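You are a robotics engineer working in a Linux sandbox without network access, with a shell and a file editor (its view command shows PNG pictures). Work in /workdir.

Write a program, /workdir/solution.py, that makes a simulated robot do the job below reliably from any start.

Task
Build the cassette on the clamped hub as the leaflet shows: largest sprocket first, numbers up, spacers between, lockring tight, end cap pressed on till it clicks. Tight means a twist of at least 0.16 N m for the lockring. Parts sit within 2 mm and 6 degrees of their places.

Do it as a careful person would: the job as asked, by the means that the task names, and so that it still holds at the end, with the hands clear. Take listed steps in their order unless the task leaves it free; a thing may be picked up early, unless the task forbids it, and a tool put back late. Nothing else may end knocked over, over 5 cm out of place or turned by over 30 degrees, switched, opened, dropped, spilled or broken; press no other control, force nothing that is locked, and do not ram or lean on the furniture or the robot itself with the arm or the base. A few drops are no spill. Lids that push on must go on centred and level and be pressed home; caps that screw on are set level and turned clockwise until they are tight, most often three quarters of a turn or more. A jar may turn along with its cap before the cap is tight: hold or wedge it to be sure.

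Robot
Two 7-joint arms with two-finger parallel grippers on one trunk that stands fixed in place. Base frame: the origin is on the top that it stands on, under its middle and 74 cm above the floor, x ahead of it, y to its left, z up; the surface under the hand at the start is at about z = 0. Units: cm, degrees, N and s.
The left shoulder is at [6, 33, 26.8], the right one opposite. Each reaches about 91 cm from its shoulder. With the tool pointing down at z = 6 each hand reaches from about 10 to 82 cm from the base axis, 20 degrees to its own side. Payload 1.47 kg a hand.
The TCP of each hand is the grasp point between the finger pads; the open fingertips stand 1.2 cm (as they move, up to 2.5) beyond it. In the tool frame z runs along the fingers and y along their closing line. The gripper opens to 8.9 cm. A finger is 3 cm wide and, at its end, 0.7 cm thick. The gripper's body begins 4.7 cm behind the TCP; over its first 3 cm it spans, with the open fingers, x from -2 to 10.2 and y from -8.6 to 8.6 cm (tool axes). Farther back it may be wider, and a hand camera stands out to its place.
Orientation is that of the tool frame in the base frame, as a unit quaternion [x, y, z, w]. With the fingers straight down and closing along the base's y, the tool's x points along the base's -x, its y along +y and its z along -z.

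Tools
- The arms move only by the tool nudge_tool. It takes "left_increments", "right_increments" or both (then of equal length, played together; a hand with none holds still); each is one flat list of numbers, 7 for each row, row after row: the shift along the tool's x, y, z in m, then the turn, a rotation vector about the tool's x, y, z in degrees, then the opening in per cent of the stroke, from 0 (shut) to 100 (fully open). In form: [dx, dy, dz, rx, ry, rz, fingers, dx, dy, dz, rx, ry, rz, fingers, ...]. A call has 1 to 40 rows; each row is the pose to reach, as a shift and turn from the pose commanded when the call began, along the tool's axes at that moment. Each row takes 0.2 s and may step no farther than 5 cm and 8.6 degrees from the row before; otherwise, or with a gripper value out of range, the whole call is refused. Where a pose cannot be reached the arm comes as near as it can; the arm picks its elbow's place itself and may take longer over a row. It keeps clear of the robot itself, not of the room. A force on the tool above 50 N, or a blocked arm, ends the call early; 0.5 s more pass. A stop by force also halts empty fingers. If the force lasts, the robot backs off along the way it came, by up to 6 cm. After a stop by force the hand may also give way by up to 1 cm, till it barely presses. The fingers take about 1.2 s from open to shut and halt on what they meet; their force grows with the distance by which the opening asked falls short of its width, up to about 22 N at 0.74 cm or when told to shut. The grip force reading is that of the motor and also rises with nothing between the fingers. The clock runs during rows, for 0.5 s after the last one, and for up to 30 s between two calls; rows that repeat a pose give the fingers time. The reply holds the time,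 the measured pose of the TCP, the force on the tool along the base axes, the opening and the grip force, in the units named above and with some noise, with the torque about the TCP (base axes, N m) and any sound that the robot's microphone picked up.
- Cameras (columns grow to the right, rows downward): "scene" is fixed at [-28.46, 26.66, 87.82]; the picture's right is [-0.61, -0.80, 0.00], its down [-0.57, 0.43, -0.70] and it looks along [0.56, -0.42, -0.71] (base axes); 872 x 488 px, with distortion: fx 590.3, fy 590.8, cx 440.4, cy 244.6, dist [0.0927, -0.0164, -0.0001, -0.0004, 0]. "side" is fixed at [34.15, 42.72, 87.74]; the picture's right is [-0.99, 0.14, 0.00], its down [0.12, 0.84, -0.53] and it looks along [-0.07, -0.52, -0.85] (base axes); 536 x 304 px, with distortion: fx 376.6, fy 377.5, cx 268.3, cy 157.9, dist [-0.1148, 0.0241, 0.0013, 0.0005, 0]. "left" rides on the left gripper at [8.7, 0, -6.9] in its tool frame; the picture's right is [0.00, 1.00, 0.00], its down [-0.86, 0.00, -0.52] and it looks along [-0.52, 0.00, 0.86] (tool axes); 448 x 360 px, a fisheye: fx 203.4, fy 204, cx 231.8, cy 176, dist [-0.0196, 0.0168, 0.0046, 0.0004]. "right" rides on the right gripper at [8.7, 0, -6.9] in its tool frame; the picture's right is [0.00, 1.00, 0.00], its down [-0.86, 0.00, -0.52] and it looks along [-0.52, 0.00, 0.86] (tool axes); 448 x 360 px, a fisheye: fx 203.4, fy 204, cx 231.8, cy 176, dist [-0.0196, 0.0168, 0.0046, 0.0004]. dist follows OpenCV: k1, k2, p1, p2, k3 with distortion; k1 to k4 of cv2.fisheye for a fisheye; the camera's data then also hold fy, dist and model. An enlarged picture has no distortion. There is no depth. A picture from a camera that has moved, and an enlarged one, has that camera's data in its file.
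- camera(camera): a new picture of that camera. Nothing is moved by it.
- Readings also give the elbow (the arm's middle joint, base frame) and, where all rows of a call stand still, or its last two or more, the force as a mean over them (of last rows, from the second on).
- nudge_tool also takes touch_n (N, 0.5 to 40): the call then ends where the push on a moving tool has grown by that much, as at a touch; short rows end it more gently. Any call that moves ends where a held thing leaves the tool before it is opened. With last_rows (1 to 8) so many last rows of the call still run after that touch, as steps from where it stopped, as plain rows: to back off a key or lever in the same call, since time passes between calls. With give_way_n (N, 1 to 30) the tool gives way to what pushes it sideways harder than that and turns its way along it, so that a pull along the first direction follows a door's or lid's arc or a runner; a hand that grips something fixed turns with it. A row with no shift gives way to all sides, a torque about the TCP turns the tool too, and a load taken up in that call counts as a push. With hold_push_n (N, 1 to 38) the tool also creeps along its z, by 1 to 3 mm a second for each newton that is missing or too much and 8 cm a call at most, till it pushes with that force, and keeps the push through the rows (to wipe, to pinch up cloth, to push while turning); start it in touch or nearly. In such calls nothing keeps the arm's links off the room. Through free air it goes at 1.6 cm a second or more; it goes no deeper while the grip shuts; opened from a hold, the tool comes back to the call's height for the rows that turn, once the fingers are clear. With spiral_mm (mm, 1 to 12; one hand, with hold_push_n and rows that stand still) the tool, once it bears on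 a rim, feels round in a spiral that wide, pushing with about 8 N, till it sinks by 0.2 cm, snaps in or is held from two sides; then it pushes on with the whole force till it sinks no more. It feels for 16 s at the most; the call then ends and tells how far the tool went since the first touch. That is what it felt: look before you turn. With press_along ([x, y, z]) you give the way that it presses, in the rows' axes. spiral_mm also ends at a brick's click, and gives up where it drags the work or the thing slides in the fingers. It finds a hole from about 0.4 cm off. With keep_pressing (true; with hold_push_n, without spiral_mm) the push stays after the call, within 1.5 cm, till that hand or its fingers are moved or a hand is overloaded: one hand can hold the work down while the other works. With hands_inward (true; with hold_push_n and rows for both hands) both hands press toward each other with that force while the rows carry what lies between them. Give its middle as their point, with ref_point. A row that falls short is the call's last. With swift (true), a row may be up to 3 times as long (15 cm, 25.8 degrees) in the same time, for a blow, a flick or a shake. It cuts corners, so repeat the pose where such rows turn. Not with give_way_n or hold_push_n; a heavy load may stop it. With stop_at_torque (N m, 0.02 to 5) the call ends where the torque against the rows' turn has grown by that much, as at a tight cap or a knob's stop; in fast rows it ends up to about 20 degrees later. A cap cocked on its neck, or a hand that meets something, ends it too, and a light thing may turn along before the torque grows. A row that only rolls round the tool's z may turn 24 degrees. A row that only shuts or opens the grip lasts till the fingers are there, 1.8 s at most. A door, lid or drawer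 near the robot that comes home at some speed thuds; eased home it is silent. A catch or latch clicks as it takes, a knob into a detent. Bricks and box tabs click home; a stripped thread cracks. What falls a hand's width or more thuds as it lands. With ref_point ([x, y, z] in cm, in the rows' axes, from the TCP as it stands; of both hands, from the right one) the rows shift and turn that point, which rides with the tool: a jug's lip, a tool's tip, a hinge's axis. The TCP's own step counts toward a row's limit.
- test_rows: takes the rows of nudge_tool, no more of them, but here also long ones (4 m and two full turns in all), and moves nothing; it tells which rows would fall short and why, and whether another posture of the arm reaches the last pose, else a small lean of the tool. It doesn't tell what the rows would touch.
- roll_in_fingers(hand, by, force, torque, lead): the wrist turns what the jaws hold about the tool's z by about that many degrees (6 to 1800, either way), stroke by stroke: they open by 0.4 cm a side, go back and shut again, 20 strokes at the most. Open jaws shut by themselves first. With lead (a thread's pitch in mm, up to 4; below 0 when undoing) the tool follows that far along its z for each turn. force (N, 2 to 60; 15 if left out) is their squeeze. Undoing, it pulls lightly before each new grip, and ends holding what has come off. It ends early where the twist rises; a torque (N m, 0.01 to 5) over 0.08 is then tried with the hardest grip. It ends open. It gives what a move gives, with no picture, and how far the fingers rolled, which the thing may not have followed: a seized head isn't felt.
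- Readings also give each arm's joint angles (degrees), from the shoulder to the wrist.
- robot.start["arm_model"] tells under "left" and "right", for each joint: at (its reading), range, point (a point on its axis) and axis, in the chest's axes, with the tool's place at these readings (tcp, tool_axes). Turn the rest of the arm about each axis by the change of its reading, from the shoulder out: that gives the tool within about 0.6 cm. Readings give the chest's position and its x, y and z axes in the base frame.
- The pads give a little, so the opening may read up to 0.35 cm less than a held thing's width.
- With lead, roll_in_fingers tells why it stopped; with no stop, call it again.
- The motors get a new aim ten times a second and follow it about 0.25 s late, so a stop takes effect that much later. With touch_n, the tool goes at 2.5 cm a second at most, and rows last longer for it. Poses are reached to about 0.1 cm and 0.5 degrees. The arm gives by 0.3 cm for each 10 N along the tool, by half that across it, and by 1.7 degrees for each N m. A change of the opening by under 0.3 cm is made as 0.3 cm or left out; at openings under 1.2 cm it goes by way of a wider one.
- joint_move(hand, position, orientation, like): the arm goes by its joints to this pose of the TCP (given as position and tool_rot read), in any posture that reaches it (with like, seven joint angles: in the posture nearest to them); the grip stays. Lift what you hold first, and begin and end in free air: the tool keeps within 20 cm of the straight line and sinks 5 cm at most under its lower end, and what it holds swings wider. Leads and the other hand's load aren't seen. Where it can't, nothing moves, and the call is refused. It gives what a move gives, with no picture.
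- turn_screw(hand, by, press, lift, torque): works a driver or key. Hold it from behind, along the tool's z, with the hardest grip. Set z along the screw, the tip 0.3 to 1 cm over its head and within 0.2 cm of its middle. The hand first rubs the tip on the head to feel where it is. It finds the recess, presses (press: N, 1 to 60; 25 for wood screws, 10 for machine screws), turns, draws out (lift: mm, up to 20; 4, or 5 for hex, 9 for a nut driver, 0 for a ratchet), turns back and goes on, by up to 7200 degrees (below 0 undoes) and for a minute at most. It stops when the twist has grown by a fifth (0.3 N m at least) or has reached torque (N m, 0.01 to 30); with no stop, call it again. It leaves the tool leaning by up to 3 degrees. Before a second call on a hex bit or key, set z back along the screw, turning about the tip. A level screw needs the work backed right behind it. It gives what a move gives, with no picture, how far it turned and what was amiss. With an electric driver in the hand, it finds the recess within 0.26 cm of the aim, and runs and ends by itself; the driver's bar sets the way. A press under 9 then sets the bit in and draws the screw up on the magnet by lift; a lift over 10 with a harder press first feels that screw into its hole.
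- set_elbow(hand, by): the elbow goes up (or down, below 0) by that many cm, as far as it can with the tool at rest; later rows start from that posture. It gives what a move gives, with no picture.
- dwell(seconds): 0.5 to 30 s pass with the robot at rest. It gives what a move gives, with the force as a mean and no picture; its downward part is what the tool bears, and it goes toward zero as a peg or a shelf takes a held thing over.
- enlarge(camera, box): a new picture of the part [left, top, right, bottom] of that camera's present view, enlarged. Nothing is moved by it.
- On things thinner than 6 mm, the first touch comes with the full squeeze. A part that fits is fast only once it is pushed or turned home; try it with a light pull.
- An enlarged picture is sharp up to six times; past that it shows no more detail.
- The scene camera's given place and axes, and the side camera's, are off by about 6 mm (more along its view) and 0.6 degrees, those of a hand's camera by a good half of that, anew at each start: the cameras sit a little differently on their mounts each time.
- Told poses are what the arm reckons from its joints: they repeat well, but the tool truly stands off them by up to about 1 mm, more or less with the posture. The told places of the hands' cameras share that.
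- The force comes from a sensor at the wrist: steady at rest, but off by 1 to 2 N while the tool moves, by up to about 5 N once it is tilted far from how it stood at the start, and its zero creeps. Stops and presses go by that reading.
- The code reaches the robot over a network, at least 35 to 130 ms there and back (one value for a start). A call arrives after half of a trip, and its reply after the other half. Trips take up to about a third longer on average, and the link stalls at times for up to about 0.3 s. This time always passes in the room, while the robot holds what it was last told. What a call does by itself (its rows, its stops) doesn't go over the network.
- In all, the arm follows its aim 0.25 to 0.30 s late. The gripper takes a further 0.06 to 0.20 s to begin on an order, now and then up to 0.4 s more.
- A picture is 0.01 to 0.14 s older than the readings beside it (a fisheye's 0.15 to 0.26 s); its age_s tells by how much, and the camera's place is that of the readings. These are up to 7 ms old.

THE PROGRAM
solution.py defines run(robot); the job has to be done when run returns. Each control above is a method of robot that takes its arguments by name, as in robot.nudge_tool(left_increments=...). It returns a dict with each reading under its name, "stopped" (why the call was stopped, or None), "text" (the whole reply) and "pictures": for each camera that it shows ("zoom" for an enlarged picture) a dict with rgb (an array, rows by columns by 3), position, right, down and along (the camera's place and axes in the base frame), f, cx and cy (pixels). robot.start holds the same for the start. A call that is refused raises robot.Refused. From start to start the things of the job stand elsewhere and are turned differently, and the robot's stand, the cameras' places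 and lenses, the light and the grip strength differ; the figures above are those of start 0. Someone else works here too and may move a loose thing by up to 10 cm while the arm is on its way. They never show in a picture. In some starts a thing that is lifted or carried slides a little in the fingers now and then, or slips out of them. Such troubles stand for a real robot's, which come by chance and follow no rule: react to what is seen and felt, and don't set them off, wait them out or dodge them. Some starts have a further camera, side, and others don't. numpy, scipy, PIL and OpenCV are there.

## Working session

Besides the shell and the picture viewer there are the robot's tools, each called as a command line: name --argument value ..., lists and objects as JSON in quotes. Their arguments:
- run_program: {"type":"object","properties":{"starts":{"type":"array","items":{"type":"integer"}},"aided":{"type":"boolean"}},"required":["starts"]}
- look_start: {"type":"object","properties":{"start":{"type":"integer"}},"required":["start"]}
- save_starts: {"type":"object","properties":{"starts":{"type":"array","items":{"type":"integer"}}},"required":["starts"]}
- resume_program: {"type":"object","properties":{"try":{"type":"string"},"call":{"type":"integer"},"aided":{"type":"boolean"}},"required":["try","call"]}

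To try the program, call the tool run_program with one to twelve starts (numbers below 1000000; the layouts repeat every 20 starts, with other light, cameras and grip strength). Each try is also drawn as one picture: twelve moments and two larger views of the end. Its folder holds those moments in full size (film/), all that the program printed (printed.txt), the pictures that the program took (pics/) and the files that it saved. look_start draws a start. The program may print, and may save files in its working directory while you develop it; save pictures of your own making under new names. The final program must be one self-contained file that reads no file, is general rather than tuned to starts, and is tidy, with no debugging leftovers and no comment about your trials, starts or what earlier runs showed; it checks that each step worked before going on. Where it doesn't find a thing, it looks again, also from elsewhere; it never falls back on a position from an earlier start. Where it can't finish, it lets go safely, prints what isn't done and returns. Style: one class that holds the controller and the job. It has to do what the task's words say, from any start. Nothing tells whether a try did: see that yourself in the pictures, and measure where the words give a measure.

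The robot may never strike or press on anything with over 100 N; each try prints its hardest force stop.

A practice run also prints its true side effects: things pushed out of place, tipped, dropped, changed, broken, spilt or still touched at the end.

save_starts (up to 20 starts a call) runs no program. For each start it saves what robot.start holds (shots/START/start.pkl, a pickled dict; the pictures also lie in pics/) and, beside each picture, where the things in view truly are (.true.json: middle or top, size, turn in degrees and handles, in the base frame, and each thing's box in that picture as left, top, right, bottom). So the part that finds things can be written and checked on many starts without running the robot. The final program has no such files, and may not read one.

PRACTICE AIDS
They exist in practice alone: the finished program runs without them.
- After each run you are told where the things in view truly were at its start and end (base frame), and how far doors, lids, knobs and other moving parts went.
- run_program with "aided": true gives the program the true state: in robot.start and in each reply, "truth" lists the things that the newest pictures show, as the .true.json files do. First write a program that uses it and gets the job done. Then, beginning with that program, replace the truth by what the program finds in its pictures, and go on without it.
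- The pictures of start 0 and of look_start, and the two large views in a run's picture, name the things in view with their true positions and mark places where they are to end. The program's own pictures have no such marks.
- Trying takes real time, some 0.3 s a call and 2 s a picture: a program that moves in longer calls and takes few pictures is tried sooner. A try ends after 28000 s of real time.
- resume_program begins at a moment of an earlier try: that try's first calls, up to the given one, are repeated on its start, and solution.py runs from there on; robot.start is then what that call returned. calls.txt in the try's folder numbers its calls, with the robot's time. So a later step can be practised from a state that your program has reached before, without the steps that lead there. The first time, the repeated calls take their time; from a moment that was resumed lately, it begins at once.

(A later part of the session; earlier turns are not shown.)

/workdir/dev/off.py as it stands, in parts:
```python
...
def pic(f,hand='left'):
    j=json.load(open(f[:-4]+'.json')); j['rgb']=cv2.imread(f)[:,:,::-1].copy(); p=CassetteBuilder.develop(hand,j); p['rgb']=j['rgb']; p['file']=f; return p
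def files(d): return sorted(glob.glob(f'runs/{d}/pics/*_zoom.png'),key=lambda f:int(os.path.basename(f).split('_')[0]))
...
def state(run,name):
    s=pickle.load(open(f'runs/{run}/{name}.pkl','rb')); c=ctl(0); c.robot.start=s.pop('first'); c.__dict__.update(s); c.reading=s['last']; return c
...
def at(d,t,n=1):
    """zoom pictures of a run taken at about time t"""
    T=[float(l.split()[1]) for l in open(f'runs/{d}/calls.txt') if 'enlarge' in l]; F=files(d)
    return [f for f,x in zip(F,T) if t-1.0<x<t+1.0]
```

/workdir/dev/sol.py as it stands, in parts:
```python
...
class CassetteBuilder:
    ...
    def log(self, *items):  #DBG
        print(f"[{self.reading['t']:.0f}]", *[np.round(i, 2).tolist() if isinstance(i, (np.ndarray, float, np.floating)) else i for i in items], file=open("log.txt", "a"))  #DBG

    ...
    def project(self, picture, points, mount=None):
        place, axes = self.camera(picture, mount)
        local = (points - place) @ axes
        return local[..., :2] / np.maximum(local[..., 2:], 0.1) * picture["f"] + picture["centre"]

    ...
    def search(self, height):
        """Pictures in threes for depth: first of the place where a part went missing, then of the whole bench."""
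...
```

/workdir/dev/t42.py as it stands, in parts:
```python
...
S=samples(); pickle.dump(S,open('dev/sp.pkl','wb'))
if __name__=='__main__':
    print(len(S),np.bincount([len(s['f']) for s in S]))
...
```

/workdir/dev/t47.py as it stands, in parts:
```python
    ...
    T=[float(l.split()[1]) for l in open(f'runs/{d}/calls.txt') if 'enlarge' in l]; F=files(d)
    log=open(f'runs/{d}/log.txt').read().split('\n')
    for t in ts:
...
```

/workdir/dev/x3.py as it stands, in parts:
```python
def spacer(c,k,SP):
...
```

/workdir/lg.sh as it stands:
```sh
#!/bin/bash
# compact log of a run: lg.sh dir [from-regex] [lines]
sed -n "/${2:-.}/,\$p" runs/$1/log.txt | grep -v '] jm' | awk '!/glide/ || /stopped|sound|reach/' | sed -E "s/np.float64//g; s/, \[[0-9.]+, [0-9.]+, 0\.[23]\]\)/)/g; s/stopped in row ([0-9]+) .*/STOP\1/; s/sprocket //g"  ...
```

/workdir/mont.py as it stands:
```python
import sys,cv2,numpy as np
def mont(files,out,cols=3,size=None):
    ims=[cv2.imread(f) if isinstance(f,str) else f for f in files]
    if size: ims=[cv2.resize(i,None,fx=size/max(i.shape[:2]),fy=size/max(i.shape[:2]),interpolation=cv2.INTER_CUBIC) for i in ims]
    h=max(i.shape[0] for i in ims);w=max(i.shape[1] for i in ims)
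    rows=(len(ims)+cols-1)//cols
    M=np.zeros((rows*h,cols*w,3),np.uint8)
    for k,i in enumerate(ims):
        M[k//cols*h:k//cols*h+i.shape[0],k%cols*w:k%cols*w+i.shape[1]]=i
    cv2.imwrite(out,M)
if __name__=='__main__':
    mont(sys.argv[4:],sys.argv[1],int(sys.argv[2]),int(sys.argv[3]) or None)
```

```bash
cd /workdir; cat > dev/ly.py <<'E'
import re,glob,sys,numpy as np
for d in sorted(sum((glob.glob(f'/workdir/runs/{a}_*') for a in sys.argv[1:]),[])):
    L=open(d+'/log.txt').read().replace('np.float64','').split('\n')
    for i,l in enumerate(L):
        m=re.match(r'\[(\d+)\] lying (\d) (\w+) \(\(?([\d.]+)\)?, (-?1), (\d+)\) (\[.*?\]) ([\d.]+) ([\d.]+) (\w+) ([\d.]+)',l)
        if not m: continue
        out=[];res='ok'
        for x in L[i+1:i+9]:
            g=re.search(r'glide \w+ \[.*?\] err (\[.*?\]) w ([\d.]+) F (\[.*?\]) (\w*)',x)
            if g and len(out)<5: out.append(f"{eval(g[1])[2]:.1f}/{float(g[2]):.1f}/{eval(g[3])[2]:.0f}"+('!' if g[4] else ''))
            if 'TROUBLE' in x: res=x.split()[-4:]; res=' '.join(res); break
        print(d[-3:],m[1],'k'+m[2],'ln'+m[6],m[7].replace(' ',''),'t%.0f'%float(m[8]),m[9],'cr%.0f'%float(m[11]),' '.join(out[1:]),res)
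E
python3 dev/ly.py 045 047
```

```text
244 338 k0 ln25 [42.44,24.59,2.34] t15 0.65 cr0 -0.0/6.3/1 0.0/5.0/1 -0.0/5.0/0 -0.1/5.0/0 ok
244 456 k1 ln40 [46.9,41.3,2.16] t18 0.71 cr0 0.0/5.9/1 0.1/5.0/2 -0.0/5.0/-0 0.1/5.0/-0 ok
246 121 k0 ln40 [48.67,-8.5,1.52] t11 0.64 cr0 -0.0/6.3/1 0.0/5.0/1 -0.1/5.0/0 0.0/5.0/0 ok
246 239 k1 ln15 [45.77,37.19,2.83] t5 0.69 cr0 -0.0/5.9/-0 -0.0/5.1/0 0.0/5.1/-1 -0.0/5.1/-1 ok
247 126 k0 ln15 [44.09,-8.32,2.4] t1 0.7 cr0 -0.0/6.3/-0 0.1/5.0/2 -0.0/3.2/-0! has lost its part
247 171 k0 ln15 [44.04,-8.56,2.35] t2 0.73 cr0 0.0/6.3/1 0.1/5.0/2 -0.0/3.7/-0! has lost its part
247 223 k0 ln15 [44.02,-8.85,2.48] t3 0.68 cr0 0.0/6.3/1 0.1/2.9/2! has lost its part
247 270 k0 ln25 [44.14,-8.15,2.36] t12 0.69 cr0 -0.0/6.3/0 0.0/5.1/-0 0.1/5.1/-0 -0.0/5.1/-0 ok
247 392 k1 ln25 [50.57,40.43,1.24] t10 0.71 cr0 0.0/5.8/-0 0.1/5.1/2 -0.0/4.9/-2 0.1/4.9/-2 ok
249 115 k0 ln25 [46.84,-12.79,1.53] t11 0.78 cr0 0.0/6.3/-0 0.0/5.1/-0 -0.0/5.1/-1 0.0/5.1/-1 ok
249 230 k1 ln25 [44.48,36.33,4.17] t16 0.48 cr0 -0.0/5.9/0 0.0/5.1/0 0.0/5.1/-1 -0.0/5.1/-1 ok
254 129 k0 ln25 [49.58,-7.44,5.43] t25 0.49 cr0 -0.1/6.3/0 0.0/5.1/1 0.0/5.1/-0 0.0/5.1/-0 ok
254 240 k1 ln40 [38.71,41.5,7.73] t56 0.6 cr8 0.0/5.9/0 0.0/5.1/0 -0.0/5.0/-1 0.0/5.0/-1 ok
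276 113 k0 ln25 [29.48,-52.97,5.38] t36 0.57 cr0 -0.0/6.3/1 -0.0/5.1/1 -0.0/5.1/0 -0.1/5.1/1 ok
276 194 k0 ln15 [45.71,-13.82,0.86] t5 0.72 cr0 -0.0/6.3/0 0.0/5.0/0 -0.0/5.0/-0 -0.0/5.0/-0 ok
276 246 k0 ln15 [45.27,-13.77,0.88] t5 0.77 cr0 0.9/6.3/1! way to the part
276 289 k0 ln15 [45.27,-13.8,0.88] t5 0.78 cr0 0.8/6.3/1! -0.0/0.0/0 has lost its part
276 339 k0 ln15 [45.26,-13.9,0.85] t5 0.69 cr0 0.8/6.3/0! 0.0/0.0/-0 has lost its part
277 208 k0 ln25 [36.63,-8.07,2.16] t16 0.69 cr0 -0.1/6.3/-0 -0.0/5.1/-0 -0.1/5.1/-1 0.0/5.1/-1 ok
277 1016 k5 ln40 [25.05,-4.21,0.76] t9 0.63 cr61 0.6/3.5/0! -0.0/0.0/-1 has lost its part
277 1088 k5 ln40 [25.09,-4.17,0.76] t9 0.63 cr62 0.6/3.5/1! -0.0/0.0/1 has lost its part
277 1141 k5 ln25 [25.09,-4.17,0.73] t9 0.66 cr84 1.7/3.5/-0! way to the part
277 1194 k5 ln25 [25.16,-4.18,0.78] t9 0.67 cr82 1.6/3.5/0! way to the part
277 1268 k5 ln25 [25.1,-4.19,0.78] t9 0.52 cr99 1.2/3.5/-0! way to the part
278 184 k1 ln40 [38.52,27.36,3.06] t21 0.72 cr0 0.1/5.9/3 0.1/5.0/6 -0.0/5.0/-1 -0.0/5.0/-1 ok
278 237 k1 ln40 [40.7,26.65,2.81] t15 0.61 cr0 -0.0/5.9/0 0.0/5.1/1 -0.1/1.2/0! has lost its part
278 282 k1 ln40 [40.66,26.8,2.84] t15 0.73 cr0 0.0/5.9/0 0.0/5.0/0 0.0/5.0/-0 0.0/5.0/-1 ok
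278 443 k2 ln15 [46.36,-8.79,2.32] t3 0.57 cr0 0.0/5.1/0 0.1/0.5/3 0.0/5.0/1 closed on something else
278 490 k2 ln15 [45.3,-7.07,2.29] t0 0.67 cr0 0.1/5.1/1 0.2/4.2/4 0.0/4.2/-0 0.0/4.2/-0 ok
279 128 k0 ln15 [31.72,-14.16,3.36] t2 0.81 cr0 -0.1/6.3/-0 0.0/5.0/-0 -0.0/5.0/-1 -0.0/5.0/-1 has lost its part
279 178 k0 ln15 [31.24,-16.87,3.07] t5 0.77 cr0 -0.0/6.2/-0 -0.0/5.0/0 -0.0/5.0/-1 0.0/5.0/-1 ok
280 136 k0 ln25 [33.07,-16.66,2.16] t16 0.84 cr0 -0.1/6.3/-1 -0.0/5.0/-1 0.0/5.0/-1 0.0/5.0/-1 ok
281 260 k1 ln40 [32.28,19.01,7.31] t71 0.47 cr9 -0.0/5.9/-0 -0.0/5.1/0 -0.0/5.1/-2 0.0/5.1/-2 ok
281 1049 k7 ln40 [43.27,19.09,0.73] t11 0.53 cr0 0.0/2.6/0 0.1/1.9/0 0.0/1.9/-1 0.0/1.9/-0 ok
283 120 k0 ln40 [38.96,-26.84,5.25] t25 0.66 cr0 0.0/6.3/0 -0.0/5.0/0 -0.0/5.0/-0 -0.0/5.0/-0 ok
283 542 k4 ln40 [28.6,6.23,2.33] t28 0.3 cr0  where it was seen
283 584 k4 ln40 [28.59,6.3,2.21] t31 0.25 cr0  where it was seen
283 623 k4 ln40 [28.56,6.21,2.22] t31 0.19 cr0  where it was seen
283 664 k4 ln40 [28.63,6.16,2.3] t29 0.4 cr0 0.3/3.8/2! 0.0/2.9/1 -0.0/2.9/-0 -0.0/2.9/-0 ok
283 1060 k6 ln15 [24.41,20.25,2.22] t0 0.63 cr0 0.1/3.1/2 0.2/2.1/4 -0.0/0.0/-0! has lost its part
283 1108 k6 ln15 [25.13,20.4,2.28] t0 0.55 cr0 0.1/3.1/2 0.1/2.1/4 -0.1/0.0/-0! has lost its part
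283 1155 k6 ln15 [25.68,20.95,2.22] t0 0.59 cr0 0.2/3.1/4 0.2/2.0/4 -0.1/2.0/-1 -0.0/2.0/-1 ok
284 132 k0 ln25 [32.43,26.01,3.12] t6 0.78 cr0 0.0/6.2/-0 0.2/5.0/5 -0.0/5.0/-0 -0.0/5.0/-0 ok
284 1278 k6 ln25 [27.4,41.8,4.77] t43 0.56 cr0 0.0/3.1/-0 0.1/2.2/2 0.0/2.2/-1 0.0/2.2/-1 ok
284 1354 k6 ln25 [45.71,11.52,0.64] t9 0.45 cr0 1.6/3.1/0! way to the part
284 1405 k6 ln25 [45.77,11.48,0.56] t9 0.31 cr0 2.2/3.1/0! way to the part
284 1452 k6 ln25 [45.77,11.43,0.54] t9 0.48 cr0 1.7/3.1/0! way to the part
284 1500 k6 ln25 [45.61,11.56,0.68] t8 0.3 cr0  where it was seen
285 318 k0 ln40 [41.04,-39.74,1.88] t14 0.56 cr0 -0.0/6.4/-1 0.0/5.1/-1 -0.0/5.1/-1 -0.0/5.1/-1 ok
286 186 k1 ln40 [46.6,13.59,1.01] t8 0.77 cr0 1.9/5.9/0! way to the part
286 230 k1 ln40 [46.71,13.5,1.02] t8 0.67 cr0 1.9/5.8/1! way to the part
286 275 k1 ln25 [46.6,13.49,0.99] t7 0.44 cr0 1.5/5.8/-0! way to the part
286 320 k1 ln25 [46.76,13.55,1.03] t8 0.43 cr0 0.6/5.8/1! -0.0/0.0/-0 has lost its part
286 373 k1 ln15 [46.58,13.11,0.58] t4 0.72 cr0 0.0/5.9/0 -0.0/0.6/-0! has lost its part
287 174 k1 ln25 [50.26,41.17,1.33] t10 0.72 cr0 0.0/5.9/0 0.0/5.1/1 0.0/4.9/-1 -0.0/4.9/-1 ok
287 748 k3 ln40 [29.82,40.01,6.23] t52 0.59 cr0 -0.0/4.5/0 0.0/3.7/1 -0.0/3.6/-0 -0.0/3.6/-0 ok
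287 810 k3 ln25 [35.68,30.66,2.92] t7 0.6 cr0 0.0/4.5/1 0.1/3.7/3 -0.1/3.7/0 0.1/3.7/0 ok
```

```bash
cd /workdir; python3 - <<'E'
import sys; sys.path.insert(0,'dev')
from off import *
F=[]
for d,t in (('276',246),('276',289),('277',1016),('277',1141),('284',1354),('284',1405),('286',186),('286',275)):
    F+=at('047_start'+d,t)[-1:]
os.system('python3 mont.py v/a.png 4 380 '+' '.join(F))
E
./lg.sh 047_start276 '^\[194\] lying' 8 170; grep -h 'lying' runs/047_start2{76,77,84,86}/log.txt | sed 's/np.float64//' | cut -c1-60
```

```text
[194] lying 0 left ((337.5), 1, 15) [45.71, -13.82, 0.86] 4.94 0.72 True 0.0 5.19
[205] LOST left [45.2, -9.75, 15.04] 2.28 stopped (left hand): the held thing left the tool; the commanded pose is now the measured one 
[205] TROUBLE spoke guard the left hand has lost its part
[205] ODD spoke guard[45.4,-13.9,0.7]t175  spacer[33.9,-1.2,2.5]t41  spacer[44.6,-23.0,2.5]t41
[210] STEP spoke guard
[210] send {'left': 0, 'right': 0}
[220] stray 0 [45.49, -13.74, 0.92] 6.08 0.93
[220] send {'left': 0, 'right': 0}
[113] lying 0 right ((202.5), -1, 25) [29.48, -52.97, 5.38] 
[194] lying 0 left ((337.5), 1, 15) [45.71, -13.82, 0.86] 4.
[246] lying 0 left ((277.5), -1, 15) [45.27, -13.77, 0.88] 4
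[289] lying 0 left ((367.5), -1, 15) [45.27, -13.8, 0.88] 4.
[339] lying 0 right ((247.5), -1, 15) [45.26, -13.9, 0.85] 4
[208] lying 0 left ((217.5), 1, 25) [36.63, -8.07, 2.16] 16.
[1016] lying 5 left ((297.0), -1, 40) [25.05, -4.21, 0.76] 9
[1088] lying 5 left ((297.0), -1, 40) [25.09, -4.17, 0.76] 9
[1141] lying 5 left ((369.0), 1, 25) [25.09, -4.17, 0.73] 9.
[1194] lying 5 left ((369.0), 1, 25) [25.16, -4.18, 0.78] 9.
[1268] lying 5 left ((387.0), 1, 25) [25.1, -4.19, 0.78] 9.4
[132] lying 0 left ((142.5), 1, 25) [32.43, 26.01, 3.12] 6.0
[1278] lying 6 left ((100.0), 1, 25) [27.4, 41.8, 4.77] 42.7
[1354] lying 6 right ((440.0), -1, 25) [45.71, 11.52, 0.64] 
[1405] lying 6 right ((140.0), -1, 25) [45.77, 11.48, 0.56] 
[1452] lying 6 right ((240.0), -1, 25) [45.77, 11.43, 0.54] 
[1500] lying 6 left ((140.0), -1, 25) [45.61, 11.56, 0.68] 8
[186] lying 1 right ((365.625), -1, 40) [46.6, 13.59, 1.01] 
[230] lying 1 left ((365.625), -1, 40) [46.71, 13.5, 1.02] 7
[275] lying 1 left ((388.125), -1, 25) [46.6, 13.49, 0.99] 7
[320] lying 1 left ((388.125), -1, 25) [46.76, 13.55, 1.03] 
[373] lying 1 right ((433.125), -1, 15) [46.58, 13.11, 0.58]
```

View /workdir/v/a.png

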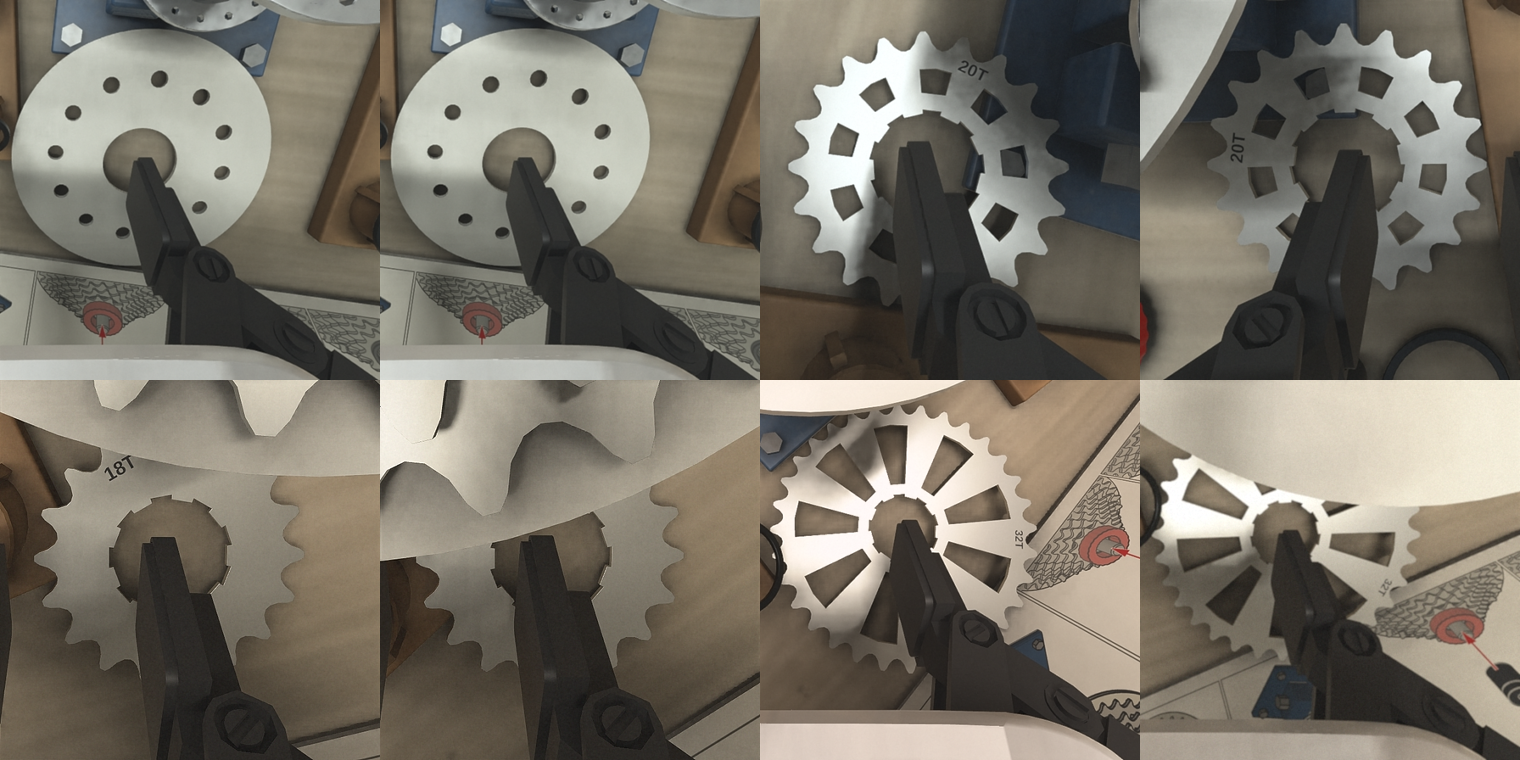

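```bash
cd /workdir; grep -h 'number' runs/04[57]_*/log.txt | python3 -c "
import sys,re,numpy as np
print(' '.join('%s:%.2f'%(l.split()[2],max(eval(l[l.index(' ['):]))) for l in sys.stdin))"; grep -E 'number|lying' runs/047_start281/log.txt | head -2 | cut -c1-130;  ./lg.sh 047_start280 'STEP 20-tooth' 22 130 | grep -v send; for s in 287 283; do ./lg.sh 047_start$s 'STEP spacer 8' 60 150 | grep -E 'stray|take|TROUBLE|STOP|send' | grep -v "': 0, 'right': 0" | awk '!(/take/ && p){print} {p=/take/}' | head -14; done
```

```text
1:-0.01 1:0.20 1:0.16 1:0.16 1:-0.00 5:0.05 5:0.00 5:0.01 5:0.00 5:0.00 1:-0.00 1:-0.00 1:-0.00 2:0.00 2:0.22 1:0.01 7:0.00 8:0.01 8:0.01 8:-0.00 8:0.01 8:0.00 1:0.16 1:0.16 1:0.16 1:0.16 1:0.16 4:-0.03 4:-0.00 4:0.01 4:-0.01 6:0.34 6:0.30 6:0.31 6:0.00 6:0.12 6:0.08 6:-0.00 6:0.23 1:0.15 1:0.17 1:0.18 1:0.01 1:0.18 1:0.16 3:-0.00 3:-0.01
[250] number 1 [0.009999999776482582, -0.029999999329447746, -0.029999999329447746, -0.009999999776482582, -0.009999999776482582, 
[260] lying 1 left (np.float64(275.625), 1, 40) [32.28, 19.01, 7.31] 70.82 0.47 False 8.56 23.52
[667] STEP 20-tooth sprocket
[674] hold 5 left (0, 1)
[674] standing 5 [20.55, -33.99, 4.87] [-0.12, 0.02, -0.0] [-0.03, -0.11, -2.11] [2.1, 2.51, 0.02] 0.83
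[690] DROP hub [26.67, -4.17, 18.45]
[694] TROUBLE 20-tooth dropped
[694] ODD spoke guard[25.8,-9.0,10.4]t180 twenty-tooth [25.4,-9.6,15.0]t38
[699] STEP 20-tooth sprocket
[708] stray 5 [25.31, -9.4, 14.39] 27.76 0.51
[730] glide left [25.85, -8.81, 14.77] err [-0.01, 0.01, 2.49] w 3.92 F [-0.4, 0.2, 1.0] STOP5
[731] press 12.72 2.13 None
[737] on hub 5 [-0.54, -0.65, 1.63] [-14.96, -21.15] 1.15 0.66
[758] glide left [25.85, -8.81, 14.71] err [-0.02, -0.07, 2.53] w 3.89 F [-0.4, 0.8, 1.3] STOP6
[767] glide left [26.5, -8.21, 14.71] err [0.03, 0.01, 2.34] w 3.89 F [-0.4, 0.6, 1.1] STOP4
[769] press 12.72 1.92 (array([ 0.54094456,  0.64525843, -0.        ]), (1.1518238627605228))
[774] on hub 5 [-0.28, -0.54, 1.68] [-14.27, -22.03] 1.32 0.62
[792] glide left [25.85, -8.81, 14.65] err [-0.03, -0.05, 2.41] w 3.84 F [-0.1, -0.2, 1.1] STOP6
[800] glide left [26.23, -8.37, 14.65] err [0.07, 0.05, 2.4] w 3.84 F [-0.3, 0.5, 1.3] STOP4
[802] press 12.72 1.92 (array([ 0.28071229,  0.54261752, -0.        ]), (1.3248181291014163))
[806] on hub 5 [-0.03, -0.36, 1.81] [-2.05, -13.5] 1.09 0.61
[824] glide left [25.85, -8.81, 14.59] err [-0.03, -0.08, 2.48] w 3.92 F [-0.5, 0.4, 1.0] STOP6
[1615] stray spacer [25.85, 29.08, 2.67] 41.75 0.25
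[1615] send {'left': 137, 'right': 9999}
[1631] stray spacer [37.44, 50.98, 1.6] 7.59 0.4099999964237213
[1642] stray spacer [26.86, 49.75, 1.9] 47.88 0.25999999046325684
[1653] stray spacer [27.81, 48.26, 1.0] 65.57 0.6600000262260437
[1653] send {'left': 9999, 'right': 9999}
[1663] TROUBLE spacer 8 neither arm can get to its work
[1686] stray spacer [27.4, 50.57, 2.38] 23.44 0.30000001192092896
[1686] send {'left': 141, 'right': 9999}
[1697] stray spacer [37.36, 50.93, 1.64] 4.66 0.41999998688697815
[1708] stray spacer [37.49, 51.2, 1.48] 17.36 0.3400000035762787
[1719] stray spacer [45.12, 28.58, 1.87] 2.66 0.3100000023841858
[1730] stray spacer [26.09, 18.67, 0.95] 44.24 0.10000000149011612
[1742] stray spacer [51.55, 21.57, 1.85] 65.0 0.18000000715255737
[1439] stray spacer [19.43, 12.34, 1.04] 15.97 0.800000011920929
[1439] send {'left': 71, 'right': 60}
[1452] take spacer right 15 97.77 [19.27, 12.55, 1.2] [-0.17, 0.21, 0.15] 0.6
[1459] TROUBLE spacer 8 the fingers closed on something else
[1488] stray spacer [16.1, 30.15, 2.15] 22.21 0.3100000023841858
[1488] send {'left': 40, 'right': 9999}
[1504] stray spacer [21.19, 13.22, -0.16] 2.0 0.8100000023841858
[1504] send {'left': 21, 'right': 0}
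[1519] take spacer right 0 180 [20.9, 13.3, 0.24] [-0.29, 0.09, 0.39] 0.84
[1520] glide right [20.9, 13.3, 2.18] err [-0.04, 0.03, 2.94] w 5.16 F [-0.1, -0.9, 0.7] STOP1
[1521] TROUBLE spacer 8 the fingers met something on their way to the part
[1538] send {'left': 9999, 'right': 58}
[1550] take pegged spacer right 0 320 [14.2, -16.51, 3.02] [0.74, 0.05, 0.17] 0.31
[1550] TROUBLE spacer 8 the pegged spacer is not where it was seen
```

```bash
cd /workdir; for s in 280 284 281 287; do echo == $s; sed -n '/DROP hub/,$p' runs/047_start$s/log.txt | grep -E 'on hub|\] press 1' | sed -E 's/array|np.float64|None//g; s/([0-9]\.[0-9]{2})[0-9]+/\1/g; s/ +/ /g' | awk '/on hub/{s=$0; sub(/.*on hub/,"",s); printf "%s\n", s} /press/{printf "h=%s ", $4}' | head -12 | cut -c1-140; done
```

```text
== 280
h=2.13  5 [-0.54, -0.65, 1.63] [-14.96, -21.15] 1.15 0.66
h=1.92  5 [-0.28, -0.54, 1.68] [-14.27, -22.03] 1.32 0.62
h=1.92  5 [-0.03, -0.36, 1.81] [-2.05, -13.5] 1.09 0.61
h=1.93  5 [0.05, -0.28, 1.9] [0.65, -3.6] 1.75 0.63
h=1.95  5 [0.14, -0.62, 1.74] [4.67, -25.42] 2.62 0.58
h=1.96  5 [0.46, -0.42, 1.68] [20.27, -15.89] 2.59 0.58
h=1.93  5 [0.48, -0.45, 1.63] [20.24, -15.75] 2.47 0.59
h=1.95  5 [0.52, 0.04, 1.62] [25.47, 2.66] -3.16 0.54
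h=1.95  5 [0.43, 0.01, 1.62] [25.69, 1.24] -1.23 0.55
h=1.95  5 [0.32, 0.28, 1.66] [18.95, 17.44] -5.48 0.56
h=1.96  5 [0.3, -0.0, 1.94] [3.57, 0.35] 1.21 0.58
h=1.95  5 [0.33, 0.12, 1.87] [11.52, 4.23] -0.26 0.6
== 284
h=0.02 h=0.03 h=-0.0 h=-0.01 h=0.01 h=2.14  5 [-0.4, 0.74, 1.59] [-14.31, 21.08] -5.4 0.79
h=1.93  5 [0.25, 0.2, 1.86] [2.82, 2.5] -1.63 0.73
h=2.0  5 [0.75, -0.12, 1.61] [25.38, -1.56] 2.95 0.72
h=1.94  5 [0.41, -0.13, 1.86] [14.96, -5.01] 2.33 0.75
h=1.93  5 [0.32, -0.16, 1.83] [11.81, -5.05] -0.51 0.74
h=1.94  5 [0.44, -0.0, 1.57] [25.98, 0.14] 0.43 0.75
h=1.93  5 [0.47, -0.0, 1.58] [26.0, 0.29] 0.35 0.76
h=1.94  5 [0.44, -0.16, 1.84] [15.61, -5.49] 0.13 0.75
h=1.93  5 [0.28, -0.23, 1.86] [5.54, -4.32] -1.07 0.7
h=1.95  5 [0.23, -0.19, 1.94] [3.18, -2.4] 0.17 0.64
h=1.93  5 [0.34, -0.29, 1.62] [20.0, -16.9] 3.45 0.76
h=1.93  5 [0.19, -0.17, 1.88] [2.52, -1.87] -2.93 0.68
== 281
h=0.05 h=0.02 h=2.81  3 [0.08, 0.47, 2.44] [4.98, 29.41] 2.17 0.59
h=2.51  3 [0.02, 0.02, 0.01] [0.34, 2.75] 0.06 0.39
h=0.01 h=-0.02 h=-0.02 h=-0.02 h=-0.07 
== 287
h=2.51  4 [0.17, 0.7, 2.04] [4.48, 28.21] -4.77 0.58
h=2.38  4 [0.41, 0.35, 2.03] [23.08, 16.85] 6.91 0.58
h=2.36  4 [0.29, 0.24, 2.3] [4.14, 4.07] -2.88 0.58
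h=-0.0 h=0.01 h=-0.02 h=1.25  7 [-0.41, -0.85, 0.79] [-9.15, -18.01] -2.56 0.64
h=1.06  7 [-0.19, -0.34, 0.93] [-8.76, -16.97] -0.64 0.57
h=0.86  7 [0.01, -0.01, 0.5] [1.36, -1.97] -0.39 0.52
h=-0.05 h=-0.05 
```

```bash
cd /workdir; cat > dev/ds.py <<'E'
from off import *
import re
def cases(runs=('047',),word='stray spacer'):
    for d in sorted(sum((glob.glob(f'runs/{r}_*') for r in runs),[])):
        d=d[5:]; log=open(f'runs/{d}/log.txt').read().split('\n')
        T=[float(l.split()[1]) for l in open(f'runs/{d}/calls.txt') if 'enlarge' in l]; F=files(d)
        for i,l in enumerate(log):
            if re.match(r'\[\d+\] '+word,l):
                t=int(l[1:l.index(']')]); hand=[x for x in log[:i] if 'glide' in x][-1].split()[2]
                odd=([x for x in log[:i] if 'ODD' in x] or [''])[-1]
                tr=[(np.array(eval(a)),float(b)) for a,b in re.findall(r'spacer(\[.*?\])t([\d.]+)',odd)]
                yield d,t,hand,[f for f,x in zip(F,T) if x<t+1][-3:],tr,l,log[i:]
def ctl_at(d):
    n=min(int(re.search(r'left(\d+)',f)[1]) for f in glob.glob(f'runs/{d}/left*.pkl')); return state(d,f'left{n}')
if __name__=='__main__':
    tiles=[];seen=set()
    for d,t,hand,fs,tr,l,_ in cases():
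        c=ctl_at(d); p=pic(fs[0],hand); got=np.array(eval(l[l.index(' [')+1:l.rindex(']')+1])); sh=float(l.split()[-1])
        for x,tilt in tr:
            u=c.project(p,x); H=p['rgb'].shape[0]
            if x[2]<9 and (u>45).all() and (u<H-45).all():
                key=(d,tuple(x.round()))
                if sum(k==key for k,_ in seen)>=2: continue
                seen.add((key,t)); im=cv2.resize(p['rgb'][int(u[1])-45:int(u[1])+45,int(u[0])-45:int(u[0])+45,::-1],(180,180),interpolation=cv2.INTER_CUBIC)
                cv2.putText(im,f"{d[-3:]} {t} t{tilt:.0f} {'HIT' if np.linalg.norm(got-x)<1.5 else '-'} {sh:.2f}",(2,12),0,.38,(0,255,0)); tiles.append(im)
    print(len(tiles),H); tiles+=[0*tiles[0]]*(-len(tiles)%8)
    cv2.imwrite('v/a.png',np.vstack([np.hstack(tiles[i:i+8]) for i in range(0,len(tiles),8)]))
E
cd dev; python3 ds.py
```

```text
19 448
```

```bash
cd /workdir; ls; wc -l src/*.py; cat mk.sh
```

```text
__pycache__
dev
emb.sh
last.sh
lg.sh
mk.sh
mont.py
pics
runs
shots
solution.py
src
src_036
src_043
src_044
src_046
src_old1
start0
tools_dump.py
v
    46 src/p0_head.py
    23 src/p0b_parts.py
    73 src/p1_util.py
    79 src/p1b_shapes.py
    46 src/p2_init.py
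   151 src/p3_arm.py
   209 src/p4_move.py
    75 src/p5_pic.py
    99 src/p6_fit.py
   160 src/p7_find.py
   105 src/p8_survey.py
   104 src/p8b_astray.py
   350 src/p9_plate.py
   222 src/pa_ring.py
    72 src/pb_job.py
  1814 total
#!/bin/bash
cd /workdir; cat src/p*.py > dev/sol.py; cat dev/sol.py "$@" > solution.py; python3 -m py_compile solution.py
```

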